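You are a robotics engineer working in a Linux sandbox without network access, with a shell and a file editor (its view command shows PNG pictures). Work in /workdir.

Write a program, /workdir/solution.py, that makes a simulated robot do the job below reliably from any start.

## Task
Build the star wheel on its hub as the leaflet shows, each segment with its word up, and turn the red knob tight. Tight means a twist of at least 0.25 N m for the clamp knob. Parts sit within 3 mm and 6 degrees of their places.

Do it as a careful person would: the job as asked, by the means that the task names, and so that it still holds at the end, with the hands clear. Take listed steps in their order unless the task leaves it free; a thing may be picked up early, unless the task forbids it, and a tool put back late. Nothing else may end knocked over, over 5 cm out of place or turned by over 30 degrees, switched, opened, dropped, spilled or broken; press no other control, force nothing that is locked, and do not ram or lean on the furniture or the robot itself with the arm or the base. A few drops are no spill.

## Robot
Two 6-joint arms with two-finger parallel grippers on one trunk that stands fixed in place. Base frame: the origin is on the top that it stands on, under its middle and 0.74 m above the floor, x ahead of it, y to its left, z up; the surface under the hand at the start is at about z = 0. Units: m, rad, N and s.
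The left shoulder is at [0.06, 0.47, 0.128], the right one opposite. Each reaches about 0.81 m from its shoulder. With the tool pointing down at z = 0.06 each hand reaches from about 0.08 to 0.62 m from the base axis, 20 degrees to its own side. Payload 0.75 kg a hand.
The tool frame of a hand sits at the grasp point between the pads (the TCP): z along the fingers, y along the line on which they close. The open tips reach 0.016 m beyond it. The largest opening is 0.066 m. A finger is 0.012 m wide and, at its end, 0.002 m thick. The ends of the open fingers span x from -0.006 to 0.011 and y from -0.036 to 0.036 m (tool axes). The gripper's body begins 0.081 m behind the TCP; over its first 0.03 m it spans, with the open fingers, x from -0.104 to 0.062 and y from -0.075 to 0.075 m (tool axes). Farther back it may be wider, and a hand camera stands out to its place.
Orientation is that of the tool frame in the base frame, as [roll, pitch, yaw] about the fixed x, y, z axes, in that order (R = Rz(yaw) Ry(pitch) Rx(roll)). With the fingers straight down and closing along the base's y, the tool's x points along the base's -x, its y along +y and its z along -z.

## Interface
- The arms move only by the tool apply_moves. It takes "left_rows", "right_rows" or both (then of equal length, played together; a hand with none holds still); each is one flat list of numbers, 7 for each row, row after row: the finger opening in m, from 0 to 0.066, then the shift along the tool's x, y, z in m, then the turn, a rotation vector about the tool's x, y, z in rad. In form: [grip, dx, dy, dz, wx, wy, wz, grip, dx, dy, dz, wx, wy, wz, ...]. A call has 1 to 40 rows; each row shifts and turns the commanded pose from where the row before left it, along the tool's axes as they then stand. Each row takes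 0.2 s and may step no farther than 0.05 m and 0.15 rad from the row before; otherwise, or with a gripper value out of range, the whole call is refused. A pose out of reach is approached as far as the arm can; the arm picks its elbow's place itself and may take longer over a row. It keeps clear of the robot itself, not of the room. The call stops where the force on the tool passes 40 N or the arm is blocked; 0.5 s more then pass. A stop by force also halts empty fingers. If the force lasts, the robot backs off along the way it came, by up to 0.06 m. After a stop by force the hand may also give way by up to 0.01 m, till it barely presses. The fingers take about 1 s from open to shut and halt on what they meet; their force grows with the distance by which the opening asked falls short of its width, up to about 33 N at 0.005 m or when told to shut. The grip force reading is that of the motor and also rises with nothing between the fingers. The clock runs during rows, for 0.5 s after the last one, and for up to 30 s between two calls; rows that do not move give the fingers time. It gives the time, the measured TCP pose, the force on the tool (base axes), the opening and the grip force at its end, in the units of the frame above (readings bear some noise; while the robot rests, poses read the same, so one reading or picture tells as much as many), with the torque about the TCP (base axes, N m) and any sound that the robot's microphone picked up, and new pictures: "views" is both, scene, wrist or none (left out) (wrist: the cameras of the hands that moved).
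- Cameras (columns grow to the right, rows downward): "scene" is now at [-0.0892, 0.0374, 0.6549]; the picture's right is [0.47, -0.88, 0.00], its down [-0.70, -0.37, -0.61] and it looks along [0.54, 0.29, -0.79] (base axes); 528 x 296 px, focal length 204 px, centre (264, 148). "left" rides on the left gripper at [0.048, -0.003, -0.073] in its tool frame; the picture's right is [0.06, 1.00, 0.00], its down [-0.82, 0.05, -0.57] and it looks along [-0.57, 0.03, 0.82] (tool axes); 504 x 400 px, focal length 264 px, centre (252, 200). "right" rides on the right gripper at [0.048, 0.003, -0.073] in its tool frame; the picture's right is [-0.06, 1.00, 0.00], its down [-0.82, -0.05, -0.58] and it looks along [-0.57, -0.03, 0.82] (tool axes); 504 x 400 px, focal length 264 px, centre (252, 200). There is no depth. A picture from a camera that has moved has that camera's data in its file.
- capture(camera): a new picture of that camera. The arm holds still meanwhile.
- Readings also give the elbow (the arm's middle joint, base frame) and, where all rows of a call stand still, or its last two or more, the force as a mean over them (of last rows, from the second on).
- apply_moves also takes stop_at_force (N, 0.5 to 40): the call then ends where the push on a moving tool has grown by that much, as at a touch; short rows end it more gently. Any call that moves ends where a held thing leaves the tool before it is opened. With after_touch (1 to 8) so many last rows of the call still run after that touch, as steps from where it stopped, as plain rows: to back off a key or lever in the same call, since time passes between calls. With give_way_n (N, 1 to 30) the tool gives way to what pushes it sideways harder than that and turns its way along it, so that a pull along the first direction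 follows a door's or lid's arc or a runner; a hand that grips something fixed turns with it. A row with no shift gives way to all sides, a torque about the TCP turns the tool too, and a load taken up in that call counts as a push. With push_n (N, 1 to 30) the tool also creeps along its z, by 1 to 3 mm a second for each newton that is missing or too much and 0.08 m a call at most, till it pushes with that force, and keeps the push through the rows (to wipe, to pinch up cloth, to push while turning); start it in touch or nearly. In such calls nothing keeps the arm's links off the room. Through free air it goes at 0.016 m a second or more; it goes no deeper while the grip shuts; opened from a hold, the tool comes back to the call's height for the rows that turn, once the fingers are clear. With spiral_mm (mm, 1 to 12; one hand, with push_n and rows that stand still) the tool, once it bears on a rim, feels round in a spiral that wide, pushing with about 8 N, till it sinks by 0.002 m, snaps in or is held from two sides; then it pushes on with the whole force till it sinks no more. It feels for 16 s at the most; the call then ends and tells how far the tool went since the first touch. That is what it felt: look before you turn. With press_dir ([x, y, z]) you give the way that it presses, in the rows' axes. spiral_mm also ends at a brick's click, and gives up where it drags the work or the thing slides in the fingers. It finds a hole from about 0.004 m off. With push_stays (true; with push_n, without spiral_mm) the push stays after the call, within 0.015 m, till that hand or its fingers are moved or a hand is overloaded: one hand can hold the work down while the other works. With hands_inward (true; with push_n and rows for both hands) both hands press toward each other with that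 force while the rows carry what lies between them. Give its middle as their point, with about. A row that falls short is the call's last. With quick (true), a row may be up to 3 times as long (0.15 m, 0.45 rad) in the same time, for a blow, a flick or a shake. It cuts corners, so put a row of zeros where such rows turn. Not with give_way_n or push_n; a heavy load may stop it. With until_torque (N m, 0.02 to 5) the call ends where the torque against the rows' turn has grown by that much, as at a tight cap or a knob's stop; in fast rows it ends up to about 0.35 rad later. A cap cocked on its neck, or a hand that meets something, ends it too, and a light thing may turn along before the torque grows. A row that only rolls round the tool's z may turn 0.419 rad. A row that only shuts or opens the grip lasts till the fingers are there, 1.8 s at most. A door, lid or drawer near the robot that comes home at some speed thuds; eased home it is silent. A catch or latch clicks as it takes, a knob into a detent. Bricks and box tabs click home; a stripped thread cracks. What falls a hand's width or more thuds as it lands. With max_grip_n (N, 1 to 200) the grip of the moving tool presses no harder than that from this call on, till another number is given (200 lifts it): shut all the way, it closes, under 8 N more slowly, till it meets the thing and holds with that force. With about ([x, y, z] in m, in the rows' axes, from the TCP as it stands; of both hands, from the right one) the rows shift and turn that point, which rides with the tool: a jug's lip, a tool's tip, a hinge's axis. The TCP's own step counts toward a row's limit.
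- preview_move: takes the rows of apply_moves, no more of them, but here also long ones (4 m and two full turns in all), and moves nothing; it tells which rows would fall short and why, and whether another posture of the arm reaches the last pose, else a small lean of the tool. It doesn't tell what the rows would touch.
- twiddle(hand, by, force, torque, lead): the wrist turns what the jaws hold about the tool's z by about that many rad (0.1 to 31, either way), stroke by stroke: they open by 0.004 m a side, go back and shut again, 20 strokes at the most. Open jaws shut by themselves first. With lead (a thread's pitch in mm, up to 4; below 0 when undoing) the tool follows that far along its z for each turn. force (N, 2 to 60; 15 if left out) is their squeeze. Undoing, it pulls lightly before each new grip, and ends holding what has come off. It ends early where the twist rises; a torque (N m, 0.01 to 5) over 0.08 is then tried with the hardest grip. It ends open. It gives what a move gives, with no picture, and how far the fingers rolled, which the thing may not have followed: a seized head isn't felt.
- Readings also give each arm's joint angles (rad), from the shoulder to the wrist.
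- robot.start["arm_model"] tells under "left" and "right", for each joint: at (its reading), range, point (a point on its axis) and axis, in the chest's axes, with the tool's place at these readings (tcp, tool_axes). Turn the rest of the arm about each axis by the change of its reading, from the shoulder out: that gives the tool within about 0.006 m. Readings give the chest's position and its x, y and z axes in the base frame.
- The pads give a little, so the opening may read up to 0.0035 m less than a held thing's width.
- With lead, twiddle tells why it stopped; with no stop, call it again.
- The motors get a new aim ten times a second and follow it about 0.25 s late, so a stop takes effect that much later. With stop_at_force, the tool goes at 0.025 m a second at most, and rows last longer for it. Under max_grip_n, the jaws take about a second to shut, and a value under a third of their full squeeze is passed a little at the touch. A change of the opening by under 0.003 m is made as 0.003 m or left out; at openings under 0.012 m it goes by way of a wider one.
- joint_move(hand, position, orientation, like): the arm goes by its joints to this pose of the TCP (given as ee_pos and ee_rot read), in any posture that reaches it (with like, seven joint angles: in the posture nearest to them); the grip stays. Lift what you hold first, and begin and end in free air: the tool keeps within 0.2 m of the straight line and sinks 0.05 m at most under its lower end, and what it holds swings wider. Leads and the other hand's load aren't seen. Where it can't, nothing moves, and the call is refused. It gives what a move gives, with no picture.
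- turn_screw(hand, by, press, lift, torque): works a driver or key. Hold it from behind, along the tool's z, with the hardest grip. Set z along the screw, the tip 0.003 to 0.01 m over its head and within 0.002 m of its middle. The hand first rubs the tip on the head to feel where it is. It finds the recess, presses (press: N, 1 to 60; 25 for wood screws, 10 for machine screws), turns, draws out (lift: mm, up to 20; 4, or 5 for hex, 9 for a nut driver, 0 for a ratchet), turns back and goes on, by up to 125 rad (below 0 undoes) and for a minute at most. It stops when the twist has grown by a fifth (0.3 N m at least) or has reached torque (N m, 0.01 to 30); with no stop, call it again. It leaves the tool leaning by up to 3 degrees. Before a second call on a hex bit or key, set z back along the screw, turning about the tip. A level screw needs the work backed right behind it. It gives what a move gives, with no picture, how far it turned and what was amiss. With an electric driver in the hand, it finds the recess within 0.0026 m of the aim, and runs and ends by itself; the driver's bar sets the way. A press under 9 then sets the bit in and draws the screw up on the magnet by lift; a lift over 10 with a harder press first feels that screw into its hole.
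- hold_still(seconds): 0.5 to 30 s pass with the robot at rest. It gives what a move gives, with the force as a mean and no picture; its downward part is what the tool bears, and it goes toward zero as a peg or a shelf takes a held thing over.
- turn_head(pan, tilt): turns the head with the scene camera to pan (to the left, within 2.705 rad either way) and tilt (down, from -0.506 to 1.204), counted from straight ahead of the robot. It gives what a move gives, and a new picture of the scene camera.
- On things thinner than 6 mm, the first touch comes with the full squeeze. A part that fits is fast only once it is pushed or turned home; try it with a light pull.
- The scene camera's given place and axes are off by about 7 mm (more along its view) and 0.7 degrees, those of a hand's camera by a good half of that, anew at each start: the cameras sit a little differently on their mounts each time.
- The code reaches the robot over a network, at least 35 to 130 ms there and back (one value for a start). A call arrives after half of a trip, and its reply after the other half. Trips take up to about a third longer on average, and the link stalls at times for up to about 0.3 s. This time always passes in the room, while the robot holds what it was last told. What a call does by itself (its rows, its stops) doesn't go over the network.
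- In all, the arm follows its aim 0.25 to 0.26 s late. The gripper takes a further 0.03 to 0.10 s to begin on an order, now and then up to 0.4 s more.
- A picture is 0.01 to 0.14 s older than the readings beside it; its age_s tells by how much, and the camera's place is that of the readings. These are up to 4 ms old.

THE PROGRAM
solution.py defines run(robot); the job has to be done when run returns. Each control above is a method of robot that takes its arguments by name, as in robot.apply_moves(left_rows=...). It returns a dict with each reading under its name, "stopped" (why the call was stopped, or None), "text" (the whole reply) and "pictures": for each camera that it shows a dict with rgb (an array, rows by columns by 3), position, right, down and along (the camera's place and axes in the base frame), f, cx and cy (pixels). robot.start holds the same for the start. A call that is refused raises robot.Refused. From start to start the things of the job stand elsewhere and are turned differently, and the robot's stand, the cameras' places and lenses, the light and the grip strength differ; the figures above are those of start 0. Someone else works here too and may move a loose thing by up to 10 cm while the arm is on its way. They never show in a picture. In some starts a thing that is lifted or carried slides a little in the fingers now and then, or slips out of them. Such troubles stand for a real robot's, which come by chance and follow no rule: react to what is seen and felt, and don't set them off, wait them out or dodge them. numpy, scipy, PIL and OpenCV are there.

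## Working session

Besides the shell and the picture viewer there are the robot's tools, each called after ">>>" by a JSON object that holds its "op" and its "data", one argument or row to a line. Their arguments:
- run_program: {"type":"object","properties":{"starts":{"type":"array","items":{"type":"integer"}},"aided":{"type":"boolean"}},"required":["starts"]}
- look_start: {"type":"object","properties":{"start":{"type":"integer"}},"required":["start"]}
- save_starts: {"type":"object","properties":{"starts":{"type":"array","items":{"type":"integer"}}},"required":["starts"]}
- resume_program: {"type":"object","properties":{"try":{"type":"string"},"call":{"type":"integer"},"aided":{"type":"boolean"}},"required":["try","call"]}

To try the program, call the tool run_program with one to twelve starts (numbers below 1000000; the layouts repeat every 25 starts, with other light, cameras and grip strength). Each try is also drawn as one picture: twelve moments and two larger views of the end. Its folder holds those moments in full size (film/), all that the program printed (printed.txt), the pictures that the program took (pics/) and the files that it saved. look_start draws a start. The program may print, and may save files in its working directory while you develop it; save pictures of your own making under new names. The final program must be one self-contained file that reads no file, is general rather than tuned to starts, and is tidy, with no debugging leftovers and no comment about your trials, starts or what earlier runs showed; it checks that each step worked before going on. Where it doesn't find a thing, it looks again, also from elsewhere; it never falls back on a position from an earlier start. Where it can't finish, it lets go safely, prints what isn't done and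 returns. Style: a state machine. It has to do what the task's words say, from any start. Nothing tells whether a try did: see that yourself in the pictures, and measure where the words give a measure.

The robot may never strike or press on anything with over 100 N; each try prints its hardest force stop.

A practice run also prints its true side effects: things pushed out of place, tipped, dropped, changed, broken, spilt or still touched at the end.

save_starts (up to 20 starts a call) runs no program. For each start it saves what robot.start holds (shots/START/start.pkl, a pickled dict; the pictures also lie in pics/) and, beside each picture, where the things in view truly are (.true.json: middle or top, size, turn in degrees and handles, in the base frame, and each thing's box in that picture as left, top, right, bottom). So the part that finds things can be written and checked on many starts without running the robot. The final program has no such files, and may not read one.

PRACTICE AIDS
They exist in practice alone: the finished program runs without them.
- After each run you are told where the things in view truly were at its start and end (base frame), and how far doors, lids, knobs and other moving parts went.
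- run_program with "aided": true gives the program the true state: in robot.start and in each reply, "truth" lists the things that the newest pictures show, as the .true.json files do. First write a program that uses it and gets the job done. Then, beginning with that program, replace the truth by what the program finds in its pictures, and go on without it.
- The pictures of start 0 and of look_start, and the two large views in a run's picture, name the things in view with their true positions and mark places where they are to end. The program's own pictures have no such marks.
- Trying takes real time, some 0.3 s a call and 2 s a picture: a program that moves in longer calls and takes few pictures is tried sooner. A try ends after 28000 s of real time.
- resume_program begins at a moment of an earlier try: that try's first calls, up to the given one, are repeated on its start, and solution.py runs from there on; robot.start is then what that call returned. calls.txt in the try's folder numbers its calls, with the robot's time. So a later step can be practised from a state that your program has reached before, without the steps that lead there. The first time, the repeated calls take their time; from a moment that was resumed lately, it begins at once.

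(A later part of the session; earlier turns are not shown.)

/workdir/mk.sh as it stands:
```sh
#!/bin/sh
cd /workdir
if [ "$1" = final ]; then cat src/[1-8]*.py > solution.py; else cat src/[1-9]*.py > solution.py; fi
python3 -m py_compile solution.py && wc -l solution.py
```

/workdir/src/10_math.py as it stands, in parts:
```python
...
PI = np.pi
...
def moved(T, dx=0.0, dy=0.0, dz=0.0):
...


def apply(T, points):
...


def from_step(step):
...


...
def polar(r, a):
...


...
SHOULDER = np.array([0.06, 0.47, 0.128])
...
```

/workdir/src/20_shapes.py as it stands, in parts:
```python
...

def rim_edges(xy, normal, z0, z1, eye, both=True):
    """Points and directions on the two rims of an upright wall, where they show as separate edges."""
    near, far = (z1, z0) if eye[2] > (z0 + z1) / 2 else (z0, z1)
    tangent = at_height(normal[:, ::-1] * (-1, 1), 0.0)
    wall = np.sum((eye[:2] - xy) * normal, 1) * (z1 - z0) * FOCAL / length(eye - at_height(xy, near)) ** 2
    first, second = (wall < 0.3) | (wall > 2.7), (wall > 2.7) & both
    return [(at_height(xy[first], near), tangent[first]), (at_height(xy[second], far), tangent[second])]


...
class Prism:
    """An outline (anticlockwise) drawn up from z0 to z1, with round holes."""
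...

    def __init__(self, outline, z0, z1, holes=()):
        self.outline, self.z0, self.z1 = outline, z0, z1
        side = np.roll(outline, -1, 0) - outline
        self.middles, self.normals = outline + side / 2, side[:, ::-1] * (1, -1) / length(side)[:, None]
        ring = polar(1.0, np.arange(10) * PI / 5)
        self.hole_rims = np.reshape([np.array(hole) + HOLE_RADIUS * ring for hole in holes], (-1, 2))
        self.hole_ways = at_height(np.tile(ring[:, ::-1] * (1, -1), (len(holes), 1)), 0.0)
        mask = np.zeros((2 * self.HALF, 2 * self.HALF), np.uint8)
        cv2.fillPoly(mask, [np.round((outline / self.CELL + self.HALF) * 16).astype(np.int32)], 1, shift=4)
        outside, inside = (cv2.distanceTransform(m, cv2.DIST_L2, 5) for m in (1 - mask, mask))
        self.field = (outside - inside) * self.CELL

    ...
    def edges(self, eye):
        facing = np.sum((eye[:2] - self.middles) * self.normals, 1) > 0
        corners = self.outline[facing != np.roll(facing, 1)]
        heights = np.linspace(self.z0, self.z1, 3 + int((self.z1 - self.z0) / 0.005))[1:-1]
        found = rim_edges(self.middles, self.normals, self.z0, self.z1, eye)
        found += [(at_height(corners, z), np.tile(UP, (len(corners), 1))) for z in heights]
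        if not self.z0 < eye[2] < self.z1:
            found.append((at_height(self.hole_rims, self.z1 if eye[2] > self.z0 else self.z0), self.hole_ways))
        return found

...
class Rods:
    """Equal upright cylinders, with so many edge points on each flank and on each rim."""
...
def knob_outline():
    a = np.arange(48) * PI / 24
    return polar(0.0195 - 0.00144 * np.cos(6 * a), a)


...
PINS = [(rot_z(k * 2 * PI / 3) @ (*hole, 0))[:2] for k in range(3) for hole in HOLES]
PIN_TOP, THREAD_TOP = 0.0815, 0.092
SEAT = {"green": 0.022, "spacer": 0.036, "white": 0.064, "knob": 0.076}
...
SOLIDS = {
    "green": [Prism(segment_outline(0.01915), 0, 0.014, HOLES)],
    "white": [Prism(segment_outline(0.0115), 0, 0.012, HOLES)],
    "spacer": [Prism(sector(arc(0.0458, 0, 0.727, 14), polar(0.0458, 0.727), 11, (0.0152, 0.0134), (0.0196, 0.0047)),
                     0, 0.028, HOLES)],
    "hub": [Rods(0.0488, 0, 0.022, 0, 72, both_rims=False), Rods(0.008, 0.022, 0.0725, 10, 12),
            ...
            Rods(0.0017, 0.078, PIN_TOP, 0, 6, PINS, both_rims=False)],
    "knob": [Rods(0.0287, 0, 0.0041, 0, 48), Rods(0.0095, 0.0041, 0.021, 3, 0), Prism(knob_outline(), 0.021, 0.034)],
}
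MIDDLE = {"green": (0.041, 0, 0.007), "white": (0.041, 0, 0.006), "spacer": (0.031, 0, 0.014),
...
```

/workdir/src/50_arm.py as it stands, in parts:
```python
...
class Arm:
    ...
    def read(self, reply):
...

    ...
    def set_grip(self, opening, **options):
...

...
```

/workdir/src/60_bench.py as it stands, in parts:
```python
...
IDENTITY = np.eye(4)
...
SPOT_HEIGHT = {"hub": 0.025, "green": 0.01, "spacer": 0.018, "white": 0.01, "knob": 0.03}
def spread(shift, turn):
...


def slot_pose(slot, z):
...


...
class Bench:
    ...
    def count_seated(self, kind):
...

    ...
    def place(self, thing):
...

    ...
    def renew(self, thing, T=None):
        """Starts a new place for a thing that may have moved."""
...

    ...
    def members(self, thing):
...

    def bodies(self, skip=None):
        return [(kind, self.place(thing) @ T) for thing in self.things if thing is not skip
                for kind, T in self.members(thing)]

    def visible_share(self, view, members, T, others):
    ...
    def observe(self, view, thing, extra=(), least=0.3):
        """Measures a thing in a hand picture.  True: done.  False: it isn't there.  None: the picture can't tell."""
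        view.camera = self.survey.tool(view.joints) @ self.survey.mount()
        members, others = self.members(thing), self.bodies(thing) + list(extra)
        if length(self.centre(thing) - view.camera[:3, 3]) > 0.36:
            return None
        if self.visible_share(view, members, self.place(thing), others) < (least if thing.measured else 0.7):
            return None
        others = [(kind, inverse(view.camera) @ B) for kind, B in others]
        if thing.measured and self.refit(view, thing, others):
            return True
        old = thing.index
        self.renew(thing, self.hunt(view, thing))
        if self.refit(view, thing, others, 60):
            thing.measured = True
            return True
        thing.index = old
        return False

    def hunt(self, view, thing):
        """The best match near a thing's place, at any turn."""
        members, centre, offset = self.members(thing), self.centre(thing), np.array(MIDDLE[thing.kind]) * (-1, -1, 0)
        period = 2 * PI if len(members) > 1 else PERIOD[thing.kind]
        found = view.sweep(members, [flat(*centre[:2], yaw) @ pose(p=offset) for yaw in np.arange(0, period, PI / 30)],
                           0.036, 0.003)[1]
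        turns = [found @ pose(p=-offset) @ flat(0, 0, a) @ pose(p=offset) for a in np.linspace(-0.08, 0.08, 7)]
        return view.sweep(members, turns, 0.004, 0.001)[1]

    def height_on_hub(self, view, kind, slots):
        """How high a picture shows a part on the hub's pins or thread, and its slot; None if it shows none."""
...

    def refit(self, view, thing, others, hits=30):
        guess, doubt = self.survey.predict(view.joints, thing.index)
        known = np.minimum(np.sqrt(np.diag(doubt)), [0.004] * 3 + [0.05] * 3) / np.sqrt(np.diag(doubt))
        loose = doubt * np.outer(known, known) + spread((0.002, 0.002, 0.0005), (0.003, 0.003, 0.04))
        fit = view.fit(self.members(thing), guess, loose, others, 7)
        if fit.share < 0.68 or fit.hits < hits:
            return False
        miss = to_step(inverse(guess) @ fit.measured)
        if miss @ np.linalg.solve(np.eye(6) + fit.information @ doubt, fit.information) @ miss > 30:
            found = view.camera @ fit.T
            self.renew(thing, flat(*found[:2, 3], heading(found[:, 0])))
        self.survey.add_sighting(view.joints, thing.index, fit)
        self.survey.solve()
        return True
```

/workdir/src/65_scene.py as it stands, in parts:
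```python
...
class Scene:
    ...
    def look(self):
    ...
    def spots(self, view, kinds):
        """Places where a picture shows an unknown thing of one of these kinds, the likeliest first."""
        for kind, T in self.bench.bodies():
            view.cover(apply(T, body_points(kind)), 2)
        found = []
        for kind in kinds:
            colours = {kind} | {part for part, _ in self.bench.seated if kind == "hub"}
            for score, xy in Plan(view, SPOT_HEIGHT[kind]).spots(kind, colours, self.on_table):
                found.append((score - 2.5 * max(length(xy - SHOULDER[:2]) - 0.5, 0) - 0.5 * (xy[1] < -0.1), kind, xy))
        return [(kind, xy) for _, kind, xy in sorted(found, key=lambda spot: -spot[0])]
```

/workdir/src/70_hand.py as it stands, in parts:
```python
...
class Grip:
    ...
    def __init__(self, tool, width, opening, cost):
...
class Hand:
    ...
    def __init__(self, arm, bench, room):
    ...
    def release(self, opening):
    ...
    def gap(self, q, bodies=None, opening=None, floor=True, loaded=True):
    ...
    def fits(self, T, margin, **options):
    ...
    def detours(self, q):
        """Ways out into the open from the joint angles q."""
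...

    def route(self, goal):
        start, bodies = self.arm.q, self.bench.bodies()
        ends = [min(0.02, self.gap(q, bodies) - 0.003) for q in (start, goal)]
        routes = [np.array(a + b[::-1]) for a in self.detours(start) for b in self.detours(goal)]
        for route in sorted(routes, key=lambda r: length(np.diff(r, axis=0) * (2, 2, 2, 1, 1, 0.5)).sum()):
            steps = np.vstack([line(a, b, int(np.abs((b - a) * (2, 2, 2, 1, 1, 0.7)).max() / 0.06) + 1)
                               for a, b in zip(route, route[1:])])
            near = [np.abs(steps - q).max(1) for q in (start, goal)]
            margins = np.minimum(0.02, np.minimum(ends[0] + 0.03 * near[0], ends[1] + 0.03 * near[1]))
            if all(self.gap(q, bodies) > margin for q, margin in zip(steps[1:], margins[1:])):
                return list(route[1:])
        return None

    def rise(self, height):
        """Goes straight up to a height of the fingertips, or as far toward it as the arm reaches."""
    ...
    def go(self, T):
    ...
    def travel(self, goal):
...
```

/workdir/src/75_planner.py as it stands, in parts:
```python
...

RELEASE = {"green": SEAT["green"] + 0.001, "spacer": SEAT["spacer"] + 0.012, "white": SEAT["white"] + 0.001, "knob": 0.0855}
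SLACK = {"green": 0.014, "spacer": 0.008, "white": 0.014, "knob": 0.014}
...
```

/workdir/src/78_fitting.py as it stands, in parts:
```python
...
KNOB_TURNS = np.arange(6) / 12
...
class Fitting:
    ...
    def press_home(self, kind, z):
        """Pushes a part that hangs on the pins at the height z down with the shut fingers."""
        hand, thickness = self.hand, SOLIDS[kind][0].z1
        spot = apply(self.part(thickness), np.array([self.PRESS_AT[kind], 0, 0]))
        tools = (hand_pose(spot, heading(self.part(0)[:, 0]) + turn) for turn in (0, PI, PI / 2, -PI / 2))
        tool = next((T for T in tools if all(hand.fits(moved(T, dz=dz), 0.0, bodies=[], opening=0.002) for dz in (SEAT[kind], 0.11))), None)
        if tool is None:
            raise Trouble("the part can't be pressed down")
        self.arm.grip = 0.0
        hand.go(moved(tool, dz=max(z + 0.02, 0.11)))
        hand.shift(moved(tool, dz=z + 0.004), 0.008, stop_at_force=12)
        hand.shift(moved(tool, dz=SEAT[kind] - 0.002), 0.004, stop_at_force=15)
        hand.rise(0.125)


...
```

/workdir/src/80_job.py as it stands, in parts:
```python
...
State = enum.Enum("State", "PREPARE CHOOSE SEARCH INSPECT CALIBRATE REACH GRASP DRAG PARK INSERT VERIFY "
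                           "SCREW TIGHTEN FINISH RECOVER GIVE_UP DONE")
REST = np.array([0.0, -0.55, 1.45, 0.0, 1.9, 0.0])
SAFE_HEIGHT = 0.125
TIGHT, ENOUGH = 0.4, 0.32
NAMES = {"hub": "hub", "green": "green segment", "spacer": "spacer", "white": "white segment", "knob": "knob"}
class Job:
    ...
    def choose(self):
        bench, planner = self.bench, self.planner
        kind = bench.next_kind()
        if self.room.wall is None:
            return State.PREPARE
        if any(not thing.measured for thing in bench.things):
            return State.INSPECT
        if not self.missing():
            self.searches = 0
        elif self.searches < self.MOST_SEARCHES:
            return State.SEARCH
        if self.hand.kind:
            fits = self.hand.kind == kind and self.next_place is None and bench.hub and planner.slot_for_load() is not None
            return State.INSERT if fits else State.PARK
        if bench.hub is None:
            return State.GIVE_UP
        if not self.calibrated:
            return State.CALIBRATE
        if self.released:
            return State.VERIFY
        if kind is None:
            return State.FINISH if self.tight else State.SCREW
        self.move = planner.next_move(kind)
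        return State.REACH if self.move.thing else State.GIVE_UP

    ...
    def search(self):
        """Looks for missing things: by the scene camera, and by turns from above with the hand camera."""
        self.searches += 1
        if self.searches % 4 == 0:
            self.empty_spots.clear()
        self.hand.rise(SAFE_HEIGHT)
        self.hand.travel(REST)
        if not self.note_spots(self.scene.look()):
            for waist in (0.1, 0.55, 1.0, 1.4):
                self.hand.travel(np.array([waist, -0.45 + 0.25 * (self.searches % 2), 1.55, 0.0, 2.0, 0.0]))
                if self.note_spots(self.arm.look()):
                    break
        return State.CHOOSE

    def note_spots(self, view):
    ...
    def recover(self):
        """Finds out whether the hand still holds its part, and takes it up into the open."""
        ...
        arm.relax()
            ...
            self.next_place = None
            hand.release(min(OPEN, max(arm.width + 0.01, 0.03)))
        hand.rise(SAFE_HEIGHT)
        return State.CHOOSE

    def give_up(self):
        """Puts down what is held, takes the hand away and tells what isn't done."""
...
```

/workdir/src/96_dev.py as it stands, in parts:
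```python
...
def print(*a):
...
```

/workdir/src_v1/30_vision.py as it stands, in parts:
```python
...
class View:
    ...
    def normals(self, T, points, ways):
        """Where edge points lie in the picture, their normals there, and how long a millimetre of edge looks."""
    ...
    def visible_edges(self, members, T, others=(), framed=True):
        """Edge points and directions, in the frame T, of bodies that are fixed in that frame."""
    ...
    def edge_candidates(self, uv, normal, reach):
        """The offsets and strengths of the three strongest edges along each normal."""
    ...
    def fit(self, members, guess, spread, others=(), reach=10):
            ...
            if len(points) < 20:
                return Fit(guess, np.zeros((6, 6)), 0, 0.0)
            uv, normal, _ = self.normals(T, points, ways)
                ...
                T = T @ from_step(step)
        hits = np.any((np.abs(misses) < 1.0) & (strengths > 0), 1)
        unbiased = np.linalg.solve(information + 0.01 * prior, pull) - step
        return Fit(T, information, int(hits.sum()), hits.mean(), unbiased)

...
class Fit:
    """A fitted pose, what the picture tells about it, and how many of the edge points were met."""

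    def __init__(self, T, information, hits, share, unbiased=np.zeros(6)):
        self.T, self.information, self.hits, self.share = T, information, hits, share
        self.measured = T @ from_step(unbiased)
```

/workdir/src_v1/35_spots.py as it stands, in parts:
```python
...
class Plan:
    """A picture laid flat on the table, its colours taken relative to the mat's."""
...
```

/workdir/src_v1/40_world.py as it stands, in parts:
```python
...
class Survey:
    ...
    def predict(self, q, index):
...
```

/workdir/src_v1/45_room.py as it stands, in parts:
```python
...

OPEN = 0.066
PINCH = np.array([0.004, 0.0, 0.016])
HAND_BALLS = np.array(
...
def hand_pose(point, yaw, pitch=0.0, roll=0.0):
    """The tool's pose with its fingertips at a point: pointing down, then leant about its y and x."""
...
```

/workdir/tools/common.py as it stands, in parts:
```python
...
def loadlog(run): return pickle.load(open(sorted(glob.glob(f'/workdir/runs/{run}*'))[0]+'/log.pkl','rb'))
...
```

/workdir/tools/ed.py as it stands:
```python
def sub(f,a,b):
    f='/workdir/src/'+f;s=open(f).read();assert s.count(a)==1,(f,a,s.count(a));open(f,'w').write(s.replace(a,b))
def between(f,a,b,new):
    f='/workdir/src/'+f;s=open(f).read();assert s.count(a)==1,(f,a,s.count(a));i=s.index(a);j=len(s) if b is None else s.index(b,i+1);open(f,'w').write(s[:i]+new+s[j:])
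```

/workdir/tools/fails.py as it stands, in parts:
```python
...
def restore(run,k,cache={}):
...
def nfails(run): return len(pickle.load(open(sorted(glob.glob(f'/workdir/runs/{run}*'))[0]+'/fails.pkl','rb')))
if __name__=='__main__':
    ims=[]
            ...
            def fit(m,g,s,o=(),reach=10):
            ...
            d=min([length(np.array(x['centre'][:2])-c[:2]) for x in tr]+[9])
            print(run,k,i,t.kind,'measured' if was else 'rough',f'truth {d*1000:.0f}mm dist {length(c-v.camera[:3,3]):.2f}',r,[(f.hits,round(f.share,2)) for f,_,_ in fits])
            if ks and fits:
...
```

View /workdir/view/a.png

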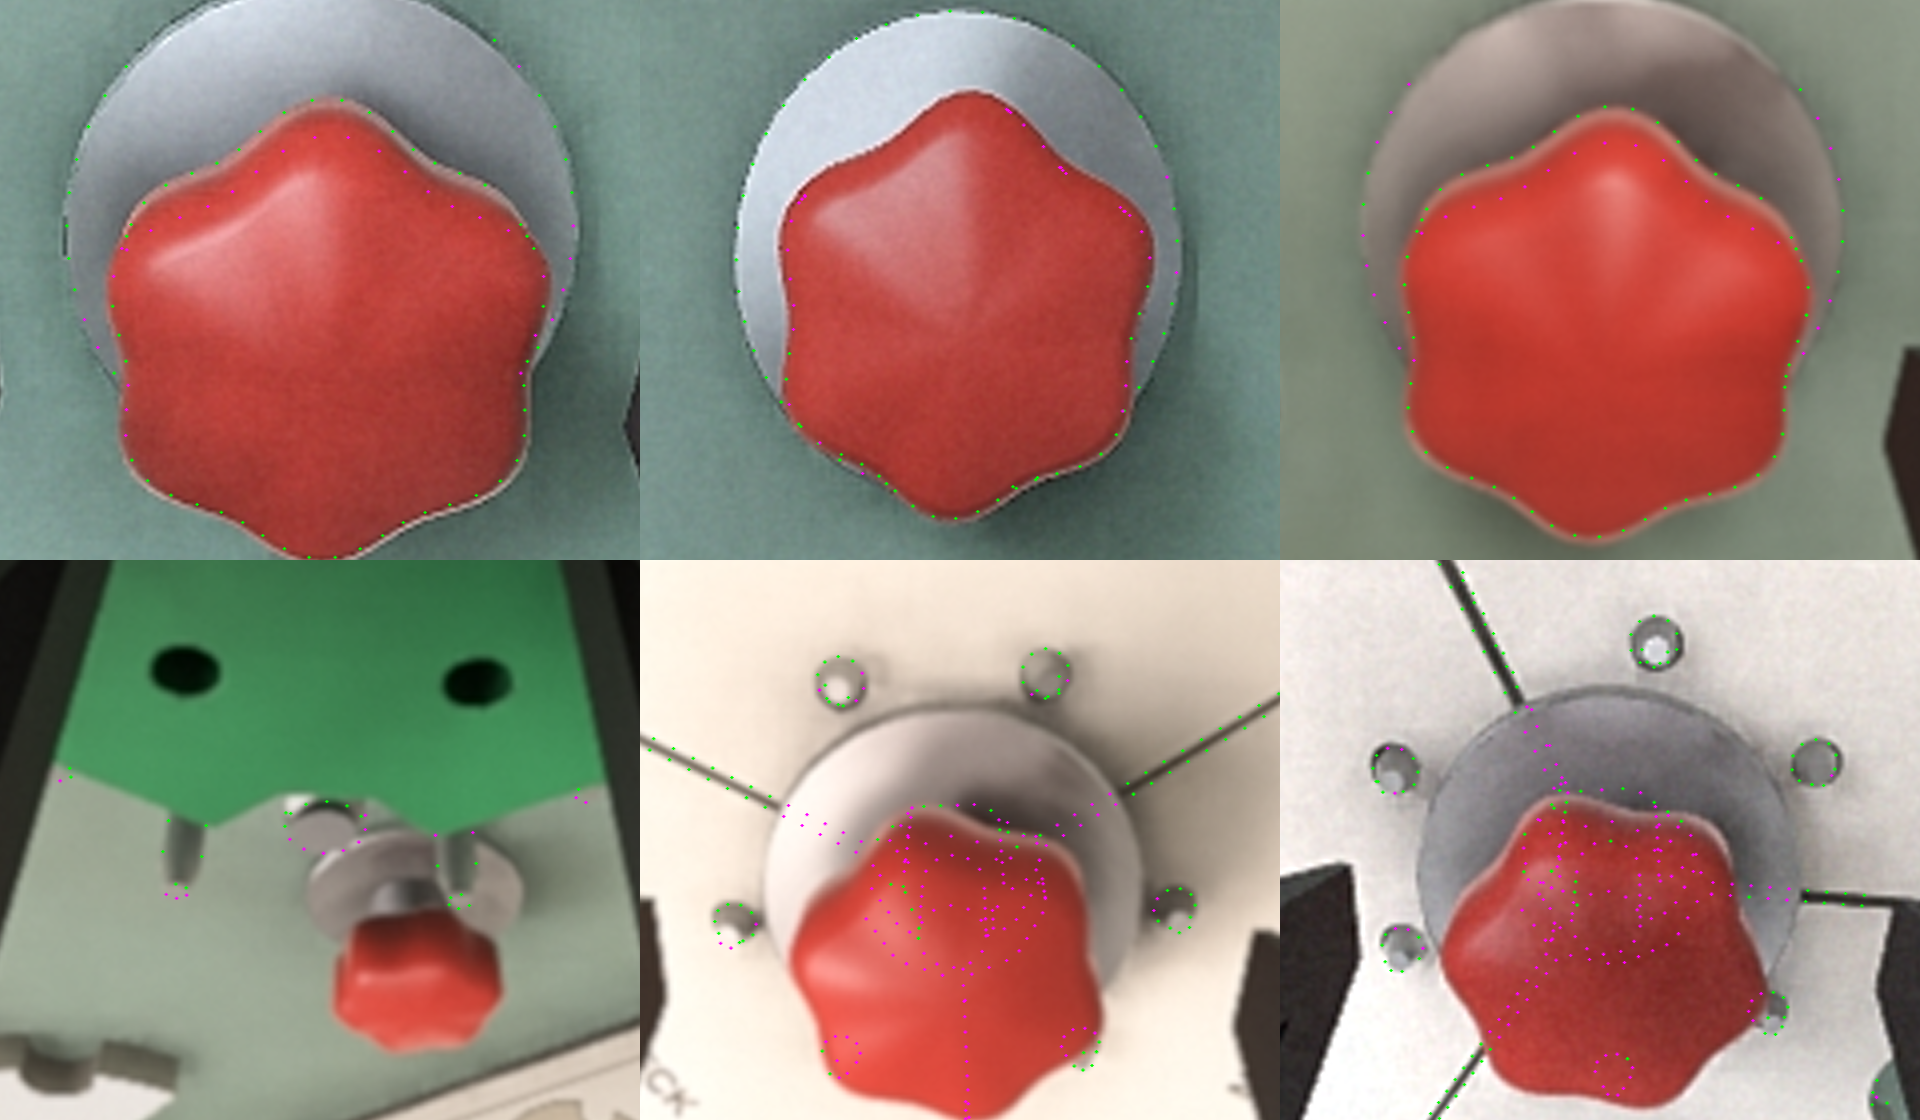

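```bash
cd /workdir && cat runs/020_start1/trace.txt | cut -c1-330; cat > /tmp/a.py <<'EOF'
exec(open('/workdir/tools/common.py').read())
L=loadlog('020_start1')
for i in list(range(55,72))+list(range(100,106)):
    n,kw,r=L[i]
    print(i,n,len(kw.get('left_rows',[]))//7,r.get('left_joint angles'),r.get('left_elbow'),r.get('left_force'),(r.get('stopped') or '')[:30])
EOF
python3 /tmp/a.py
```

```text
[1] t=3 cpu=0.1 PREPARE 
[5] t=4 cpu=0.3 SEARCH s k g w s g g s h w w
[7] t=7 cpu=0.4 INSPECT s k G w s g g s h w w
[9] t=10 cpu=0.6 INSPECT s k G w s g G s h w w
    observe failed 0 12 spacer False
[11] t=17 cpu=1.2 INSPECT s k G W S G G s h w w
[13] t=21 cpu=0.5 INSPECT S k G W S G G s h w w
[15] t=24 cpu=0.7 INSPECT S k G W S G G s H w w
[17] t=32 cpu=0.6 INSPECT S k G W S G G S H w w
[19] t=36 cpu=0.7 INSPECT S K G W S G G S H w W
[21] t=40 cpu=1.0 INSPECT S K G W S G G S H W W
[23] t=60 cpu=0.8 CALIBRATE [0.4 0.4 0.7] [ -0.  -0.   1.  66.  43. -44.   0. -14.   4.  22.  15.  -0.  -1.   2.   4.  -5.  -6.   0.] doubt 0.006
[33] t=68 cpu=0.3 REACH 
[43] t=76 cpu=0.1 GRASP green cost 0.00 fetch False w 0.0349 slide [ -1.  -0.  -1.  -8. -17.  -0.]
    observe failed 1 54 hub True
The hub is no longer where it was.
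[50] t=84 cpu=0.7 INSERT 
[56] t=90 cpu=0.2 SEARCH S K W S G G S W W h
[59] t=100 cpu=3.7 INSPECT S K W S G G S W W
[63] t=108 cpu=0.3 SEARCH S K W S G G S W W
SEARCH: a move ended early: stopped in row 4 (left hand): the arm was blocked; the commanded pose is now the measured one
[70] t=111 cpu=0.0 RECOVER 
[72] t=121 cpu=0.4 SEARCH S K W S G G S W W
[82] t=125 cpu=0.2 SEARCH S K W S G G S W W h
[84] t=140 cpu=3.7 INSPECT S K W S G G S W W
[88] t=148 cpu=0.3 SEARCH S K W S G G S W W h
[94] t=163 cpu=3.1 INSPECT S K W S G G S W W
[98] t=174 cpu=0.3 SEARCH S K W S G G S W W
SEARCH: a move ended early: stopped in row 4 (left hand): the arm was blocked (upper arm on something outside); the commanded pose is now the measured one
[105] t=177 cpu=0.0 RECOVER 
[107] t=187 cpu=0.4 SEARCH S K W S G G S W W
[117] t=191 cpu=0.2 SEARCH S K W S G G S W W h
[119] t=201 cpu=3.1 INSPECT S K W S G G S W W
[123] t=209 cpu=0.2 PARK 
Not done: 3 x green segment not on the hub.
Not done: 3 x spacer not on the hub.
Not done: 3 x white segment not on the hub.
Not done: 1 x knob not on the hub.
Not done: the knob isn't tight.
[129] t=214 cpu=0.0 GIVE_UP 
  note 69 apply_moves ['the left upper arm leant on something, up to 15 N', 'stopped in row 4 (left hand): the arm was blocked; the commanded pose is now the measured one']
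  note 104 apply_moves ['the left upper arm leant on something, up to 17 N', 'stopped in row 4 (left hand): the arm was blocked (upper arm on something outside); the commanded pose is now the measured one']
  note 105 hold_still ['the left upper arm leant on something, up to 6 N']
  note 106 apply_moves ['the left upper arm leant on something, up to 5 N']
  note 107 apply_moves ['the left upper arm leant on something, up to 10 N']
  note 125 apply_moves ['stopped in row 3 (left hand): the force on the tool passed its limit at 46 N (the readings are from after the stop); the commanded pose is now the measured one']
55 apply_moves 3 [0.606, 0.454, 0.0, 1.244, -0.086, 1.408, 2.161] [0.2122, 0.365, 0.372] [0.7, 0.5, -2.7] 
56 apply_moves 1 [0.606, 0.449, 0.0, 1.241, -0.086, 1.417, 2.161] [0.211, 0.365, 0.3721] [-0.1, -0.4, -2.2] 
57 apply_moves 23 [-0.01, -0.576, 0.0, 1.449, 0.009, 1.901, -0.002] [-0.0531, 0.469, 0.4119] [0.8, -1.0, 1.9] 
58 capture 0 None None None 
59 apply_moves 16 [0.469, 0.524, 0.0, 1.023, 0.021, 1.805, 0.417] [0.24, 0.379, 0.3578] [-1.7, 1.2, -0.9] 
60 capture 0 None None None 
61 apply_moves 11 [0.232, 0.522, 0.0, 1.082, 0.363, 1.752, 1.11] [0.2559, 0.4238, 0.3579] [4.4, -0.1, 0.0] 
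62 capture 0 None None None 
63 apply_moves 15 [-0.005, -0.565, 0.0, 1.459, 0.007, 1.897, -0.003] [-0.0508, 0.469, 0.413] [1.6, 0.3, 2.1] 
64 capture 0 None None None 
65 apply_moves 4 [0.112, -0.445, 0.0, 1.548, 0.0, 1.998, 0.01] [-0.0149, 0.4782, 0.4242] [0.7, -0.2, 1.2] 
66 capture 0 None None None 
67 apply_moves 5 [0.555, -0.463, 0.0, 1.557, -0.009, 2.0, -0.003] [-0.0081, 0.512, 0.4228] [1.9, -1.3, 0.9] 
68 capture 0 None None None 
69 apply_moves 5 [0.74, -0.456, 0.0, 1.557, -0.007, 2.002, -0.003] [0.0019, 0.5229, 0.4239] [0.7, 0.7, -0.2] stopped in row 4 (left hand): 
70 hold_still 0 [0.74, -0.456, 0.0, 1.557, -0.009, 2.002, -0.003] [0.0019, 0.5229, 0.4239] [0.0, 1.5, -0.3] 
71 apply_moves 1 [0.737, -0.456, 0.0, 1.557, -0.005, 1.995, -0.005] [0.0019, 0.5229, 0.4239] [-1.0, 0.5, -0.5] 
100 apply_moves 4 [0.108, -0.445, 0.0, 1.553, -0.009, 1.997, 0.007] [-0.0153, 0.4779, 0.4248] [1.3, 0.3, 1.0] 
101 capture 0 None None None 
102 apply_moves 5 [0.557, -0.464, 0.0, 1.55, -0.003, 1.997, -0.002] [-0.0089, 0.513, 0.4229] [1.7, -0.3, -1.3] 
103 capture 0 None None None 
104 apply_moves 5 [0.733, -0.459, 0.0, 1.548, -0.003, 1.997, -0.003] [0.0011, 0.523, 0.4231] [0.4, 0.1, -0.3] stopped in row 4 (left hand): 
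105 hold_still 0 [0.733, -0.459, 0.0, 1.548, -0.003, 1.997, -0.003] [0.0011, 0.523, 0.4231] [0.4, 0.6, -0.4] 
```

View /workdir/runs/020_start1/film.png

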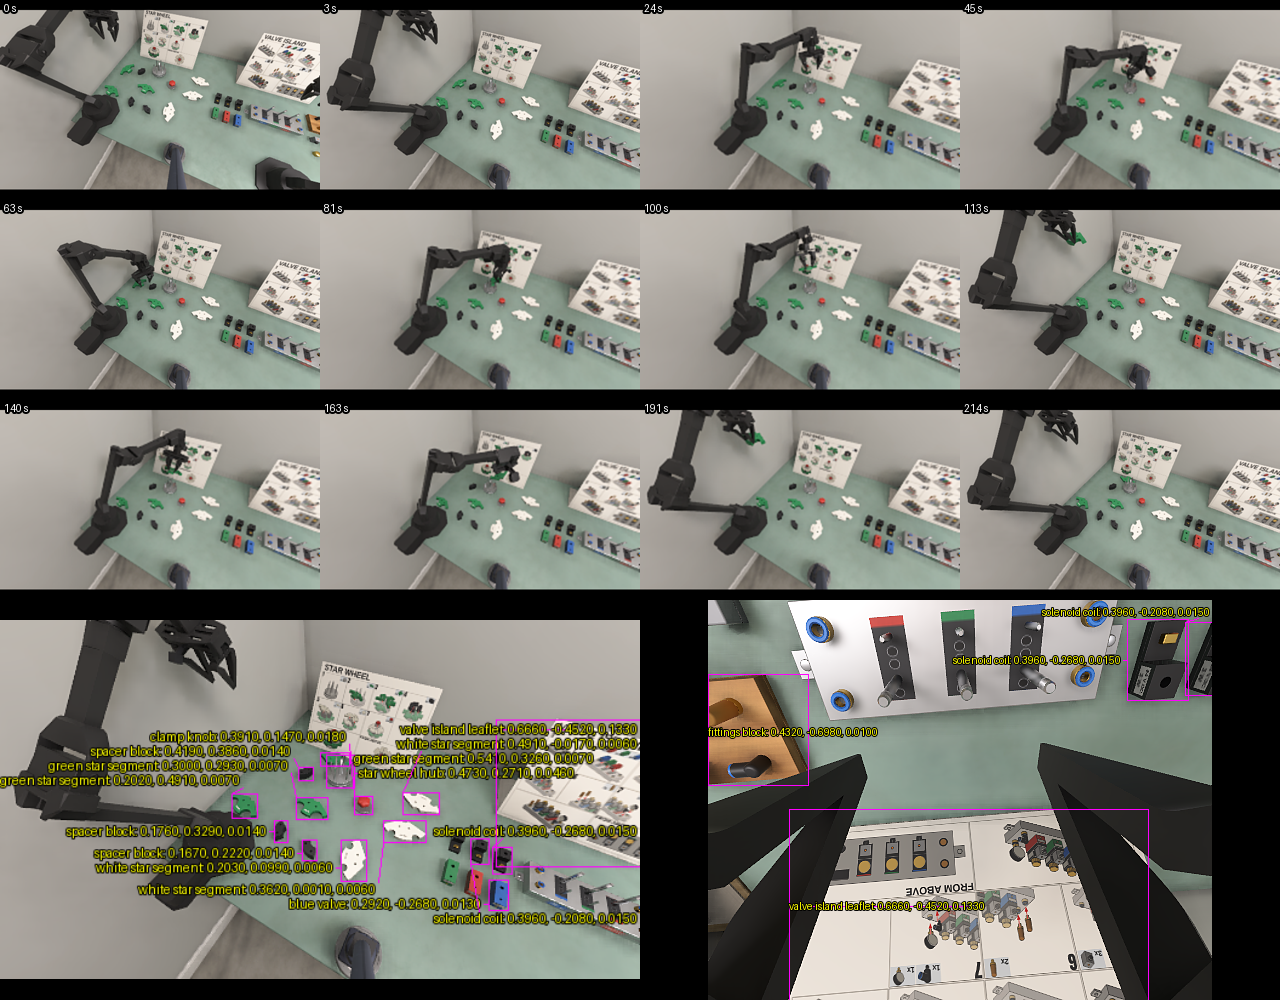

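```bash
cd /workdir && cp -r src src_v2 && cat > /tmp/e.py <<'EOF'
exec(open('/workdir/tools/ed.py').read())
# --- rounded knob head
sub('20_shapes.py','''def rim_edges(xy, normal, z0, z1, eye, both=True):''','''def rim_edges(xy, normal, z0, z1, eye, both=True, sharp=True):''')
sub('20_shapes.py','''(wall < 0.3) | (wall > 2.7), (wall > 2.7) & both''','''(wall < 0.3) | (wall > 2.7) & sharp, (wall > 2.7) & both''')
sub('20_shapes.py','''    def __init__(self, outline, z0, z1, holes=()):
        self.outline, self.z0, self.z1 = outline, z0, z1''','''    def __init__(self, outline, z0, z1, holes=(), sharp=True):
        self.outline, self.z0, self.z1, self.sharp = outline, z0, z1, sharp''')
sub('20_shapes.py','''rim_edges(self.middles, self.normals, self.z0, self.z1, eye)''','''rim_edges(self.middles, self.normals, self.z0, self.z1, eye, sharp=self.sharp)''')
sub('20_shapes.py','''Rods(0.0095, 0.0041, 0.021, 3, 0), Prism(knob_outline(), 0.021, 0.034)],''','''Rods(0.0095, 0.0041, 0.021, 3, 0),
             Prism(knob_outline(), 0.021, 0.034, sharp=False)],''')
sub('30_vision.py','''        hits = np.any((np.abs(misses) < 1.0) & (strengths > 0), 1)
''','''        near = np.maximum(1.0, 0.0006 * self.f / apply(T, points)[:, 2:])
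        hits = np.any((np.abs(misses) < near) & (strengths > 0), 1)
''')
sub('60_bench.py','''        return [(kind, self.place(thing) @ T) for thing in self.things if thing is not skip
                for kind, T in self.members(thing)]
''','''        """All that is in the way.  A knob on the hub may be anywhere on its thread, so it counts twice."""
        found = [(kind, self.place(thing) @ T) for thing in self.things if thing is not skip for kind, T in self.members(thing)]
        if self.hub and self.count_seated("knob"):
            found += [("knob", self.place(self.hub) @ slot_pose(slot, z)) for slot, z in ((0, SEAT["knob"]), (0.25, KNOB_START))]
        return found
''')
sub('20_shapes.py','PIN_TOP, THREAD_TOP = 0.0815, 0.092','PIN_TOP, THREAD_TOP, KNOB_START = 0.0815, 0.092, 0.0855')
sub('75_planner.py','"knob": 0.0855}','"knob": KNOB_START}')
between('60_bench.py','        if thing.measured and self.refit(view, thing, others):','    def hunt(self','''        first = self.refit(view, thing, others, 30) if thing.measured else False
        if first is not False:
            return first
        old = thing.index
        self.renew(thing, self.hunt(view, thing))
        found = self.refit(view, thing, others, 60)
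        if found:
            thing.measured = True
        else:
            thing.index = old
        return found if found or not thing.measured else False

''')
sub('60_bench.py','''    def refit(self, view, thing, others, hits=30):
''','''    def refit(self, view, thing, others, hits):
        """Fits a thing at its place.  None if too few of its edges show to tell."""
''')
sub('60_bench.py','''        if fit.share < 0.68 or fit.hits < hits:
            return False
''','''        if fit.share < 0.68 or fit.hits < hits:
            return None if fit.share > 0.68 or fit.count < 25 or (fit.share > 0.45 and fit.count < 70) else False
''')
sub('30_vision.py','return Fit(guess, np.zeros((6, 6)), 0, 0.0)','return Fit(guess, np.zeros((6, 6)), np.zeros(len(points), bool))')
sub('30_vision.py','return Fit(T, information, int(hits.sum()), hits.mean(), unbiased)','return Fit(T, information, hits, unbiased)')
sub('30_vision.py','''    def __init__(self, T, information, hits, share, unbiased=np.zeros(6)):
        self.T, self.information, self.hits, self.share = T, information, hits, share
        self.measured = T @ from_step(unbiased)''','''    def __init__(self, T, information, met, unbiased=np.zeros(6)):
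        self.T, self.information, self.measured = T, information, T @ from_step(unbiased)
        self.hits, self.count, self.share = int(met.sum()), len(met), met.sum() / max(len(met), 1)''')
# --- routes
sub('70_hand.py','''        routes = [np.array(a + b[::-1]) for a in self.detours(start) for b in self.detours(goal)]
''','''        lowest = min(self.tip_height(start), self.tip_height(goal), SAFE_HEIGHT) - 0.01
        routes = [np.array(a + b[::-1]) for a in self.detours(start) for b in self.detours(goal) if ends[1] > -0.003]
''')
sub('70_hand.py','''            if all(self.gap(q, bodies) > margin for q, margin in zip(steps[1:], margins[1:])):''','''            if all(self.tip_height(q) > lowest and self.gap(q, bodies) > margin for q, margin in zip(steps[1:], margins[1:])):''')
sub('70_hand.py','''    def route(self, goal):
''','''    def tip_height(self, q):
        return apply(self.survey.tool(q), PINCH)[2]

    def route(self, goal):
        """A way that keeps clear of what is known, and that doesn't dip down on what may have been moved."""
''')
sub('80_job.py','SAFE_HEIGHT = 0.125\n','')
sub('45_room.py','OPEN = 0.066\n','OPEN, SAFE_HEIGHT = 0.066, 0.125\n')
sub('78_fitting.py','hand.rise(0.125)','hand.rise(SAFE_HEIGHT)')
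sub('80_job.py','''        if not self.note_spots(self.scene.look()):
            for waist in (0.1, 0.55, 1.0, 1.4):
                self.hand.travel(np.array([waist, -0.45 + 0.25 * (self.searches % 2), 1.55, 0.0, 2.0, 0.0]))
                if self.note_spots(self.arm.look()):
                    break
        return State.CHOOSE
''','''        if self.note_spots(self.scene.look()):
            return State.CHOOSE
        if self.hand.kind:
            return State.PARK
        for turn, bearing in itertools.product((0, 2.4, -2.4), (-0.2, -0.7, -1.2)):
            tool = hand_pose((*(SHOULDER[:2] + polar(0.3, bearing)), 0.22), bearing + turn, 0.15)
            if self.hand.fits(tool, 0.022):
                self.hand.go(tool)
                if self.note_spots(self.arm.look()):
                    break
        return State.CHOOSE
''')
sub('80_job.py','''        if any(not thing.measured for thing in bench.things):
            return State.INSPECT
''','''        if any(not thing.measured for thing in bench.things):
            return State.PARK if self.hand.kind else State.INSPECT
''')
sub('80_job.py','''            hand.release(min(OPEN, max(arm.width + 0.01, 0.03)))
        hand.rise(SAFE_HEIGHT)
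''','''            hand.release(min(OPEN, max(arm.width + 0.01, 0.03)))
        hand.rise(SAFE_HEIGHT)
        if hand.kind is None:
            arm.set_grip(OPEN)
''')
sub('65_scene.py','''            colours = {kind} | {part for part, _ in self.bench.seated if kind == "hub"}
            for score, xy in Plan(view, SPOT_HEIGHT[kind]).spots(kind, colours, self.on_table):''','''            parts = {part for part, _ in self.bench.seated if kind == "hub"}
            height = max([SPOT_HEIGHT[kind]] + [min(SEAT[part], 0.05) + 0.01 for part in parts])
            for score, xy in Plan(view, height).spots(kind, parts | {kind}, self.on_table):''')
EOF
python3 /tmp/e.py && ./mk.sh && sed -i 's/\[(f.hits,round(f.share,2)) for/[(f.hits,f.count) for/' tools/fails.py && python3 tools/fails.py 020_start1 020_start3 020_start5 020_start6 020_start7 | cut -c1-100
```

```text
1962 solution.py
020_start1 0 12 spacer rough truth 11mm dist 0.28 None [(59, 59)]
020_start1 1 54 hub measured truth 18mm dist 0.18 True [(30, 32)]
020_start3 0 561 hub measured truth 6mm dist 0.21 True [(180, 316), (292, 313)]
020_start3 1 563 hub measured truth 6mm dist 0.21 True [(185, 312), (294, 312)]
020_start5 0 47 hub measured truth 6mm dist 0.19 None [(28, 31)]
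020_start6 0 46 hub measured truth 9mm dist 0.18 None [(25, 38)]
020_start6 1 56 hub measured truth 9mm dist 0.18 None [(26, 38)]
020_start6 2 62 spacer measured truth 8mm dist 0.28 None [(29, 38)]
020_start6 3 67 hub measured truth 9mm dist 0.18 None [(23, 31)]
020_start6 4 79 hub measured truth 9mm dist 0.18 None [(26, 32)]
020_start6 5 122 green measured truth 77mm dist 0.12 False [(1, 119), (25, 138)]
020_start6 6 461 knob measured truth 8mm dist 0.12 True [(64, 74)]
020_start6 7 510 hub measured truth 8mm dist 0.25 True [(357, 399)]
020_start6 8 637 hub measured truth 8mm dist 0.21 True [(295, 317)]
020_start6 9 639 hub measured truth 8mm dist 0.25 True [(304, 327)]
020_start7 0 413 knob measured truth 13mm dist 0.11 True [(63, 75)]
020_start7 1 424 knob measured truth 13mm dist 0.11 True [(65, 75)]
020_start7 2 436 knob measured truth 13mm dist 0.11 True [(66, 76)]
020_start7 3 444 knob measured truth 13mm dist 0.14 True [(70, 91)]
020_start7 4 456 knob measured truth 13mm dist 0.11 True [(57, 76)]
020_start7 5 464 knob measured truth 13mm dist 0.14 True [(65, 89)]
020_start7 6 472 knob measured truth 13mm dist 0.14 True [(65, 86)]
020_start7 7 484 knob measured truth 13mm dist 0.11 True [(56, 76)]
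020_start7 8 496 knob measured truth 13mm dist 0.12 True [(70, 75)]
020_start7 9 507 knob measured truth 13mm dist 0.11 True [(67, 75)]
020_start7 10 519 knob measured truth 13mm dist 0.11 True [(69, 75)]
020_start7 11 530 knob measured truth 13mm dist 0.12 True [(60, 75)]
020_start7 12 542 knob measured truth 13mm dist 0.12 True [(66, 75)]
020_start7 13 554 knob measured truth 13mm dist 0.11 True [(67, 75)]
020_start7 14 566 knob measured truth 13mm dist 0.12 True [(60, 75)]
020_start7 15 578 knob measured truth 13mm dist 0.12 True [(64, 74)]
020_start7 16 590 knob measured truth 13mm dist 0.12 True [(59, 75)]
```

```bash
cd /workdir && cat > /tmp/k.py <<'EOF'
import sys
sys.argv=['x']
exec(open('/workdir/tools/fails.py').read().split("if __name__")[0])
cases=[restore('020_start7',k) for k in (0,1,3,4,7,9,12,16)]+[restore('020_start6',6)]
data=[]
for i,S,B,v,t,a,kw,L in cases:
    B.observe(v,t,*a,**kw);data.append((v,S.predict(v.joints,t.index)[0]))
def score(r,amp,z0,z1,fr,ft):
    a=np.arange(48)*PI/24
    SOLIDS['knob']=[Rods(fr,0,ft,0,48),Rods(0.0095,0.0041,0.021,3,0),Prism(polar(r-amp*np.cos(6*a),a),z0,z1,sharp=False)]
    out=[]
    for v,T in data:
        f=v.fit([('knob',IDENTITY)],T,spread((0.002,0.002,0.0005),(0.003,0.003,0.04)),(),7)
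        p,w=v.visible_edges([('knob',IDENTITY)],f.T);uv,n,_=v.normals(f.T,p,w);off,st=v.edge_candidates(uv,n,3)
        e=np.where(st>0,abs(off),3).min(1)
        out.append((f.share,np.mean(np.minimum(e,2))))
    return np.mean(out,0),min(o[0] for o in out)
x=np.array([0.0195,0.00144,0.021,0.034,0.0287,0.0041]);print(score(*x))
st=np.array([0.0002,0.0002,0.001,0.001,0.0002,0.0004])
for it in range(4):
    for j in range(6):
        best=min((score(*(x+k*st[j]*np.eye(6)[j]))[0][1],k) for k in (-1,0,1));x[j]+=best[1]*st[j]
    print((x*1000).round(2),score(*x))
EOF
python3 /tmp/k.py
```

```text
(array([0.8057, 0.7552]), np.float64(0.7333333333333333))
[19.7   1.44 21.   35.   28.9   4.5 ] (array([0.9329, 0.481 ]), np.float64(0.84))
[19.7   1.44 22.   35.   28.9   4.9 ] (array([0.9316, 0.4282]), np.float64(0.8108108108108109))
[19.7   1.44 22.   35.   28.9   4.9 ] (array([0.9316, 0.4282]), np.float64(0.8108108108108109))
[19.7   1.44 22.   35.   28.9   4.9 ] (array([0.9316, 0.4282]), np.float64(0.8108108108108109))
```

```bash
cd /workdir && grep -h "    knob" runs/020_start[2357]/trace.txt | cut -c1-80; cat > /tmp/e.py <<'EOF'
exec(open('/workdir/tools/ed.py').read())
sub('20_shapes.py','polar(0.0195 - 0.00144','polar(0.0197 - 0.00144')
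sub('20_shapes.py','Rods(0.0287, 0, 0.0041, 0, 48), Rods(0.0095, 0.0041, 0.021, 3, 0),','Rods(0.0289, 0, 0.0048, 0, 48), Rods(0.0095, 0.0048, 0.022, 3, 0),')
sub('20_shapes.py','0.021, 0.034, sharp=False','0.022, 0.035, sharp=False')
EOF
python3 /tmp/e.py; ./mk.sh; cat > /tmp/k.py <<'EOF'
import sys
exec(open('/workdir/tools/fails.py').read().split("if __name__")[0])
for run,k in (('020_start3',0),('020_start3',1),('020_start6',7),('020_start6',8),('020_start6',9)):
    i,S,B,v,t,a,kw,L=restore(run,k)
    print(B.observe(v,t,*a,**kw),B.height_on_hub(v,'knob',KNOB_TURNS))
EOF
python3 /tmp/k.py
```

```text
    knob True (np.float64(0.08458777664051562), np.float64(0.0))
    knob True (np.float64(0.07585992050727967), np.float64(0.3333333333333333))
    knob True (np.float64(0.08490440727772883), np.float64(0.0))
    knob False False
    knob False False
    knob True (np.float64(0.07569619492074396), np.float64(0.25))
    knob True (np.float64(0.08465917482689746), np.float64(0.0))
    knob True (np.float64(0.07610742265098798), np.float64(0.3333333333333333))
    knob True (np.float64(0.08507706381887545), np.float64(0.0))
    knob True (np.float64(0.07573574456436134), np.float64(0.3333333333333333))
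1962 solution.py
True (np.float64(0.07438866439078363), np.float64(0.16666666666666666))
True (np.float64(0.07504760959547943), np.float64(0.16666666666666666))
True (np.float64(0.08189442651593605), np.float64(0.0))
True (np.float64(0.07420242924238422), np.float64(0.3333333333333333))
True (np.float64(0.07396238384847847), np.float64(0.3333333333333333))
```

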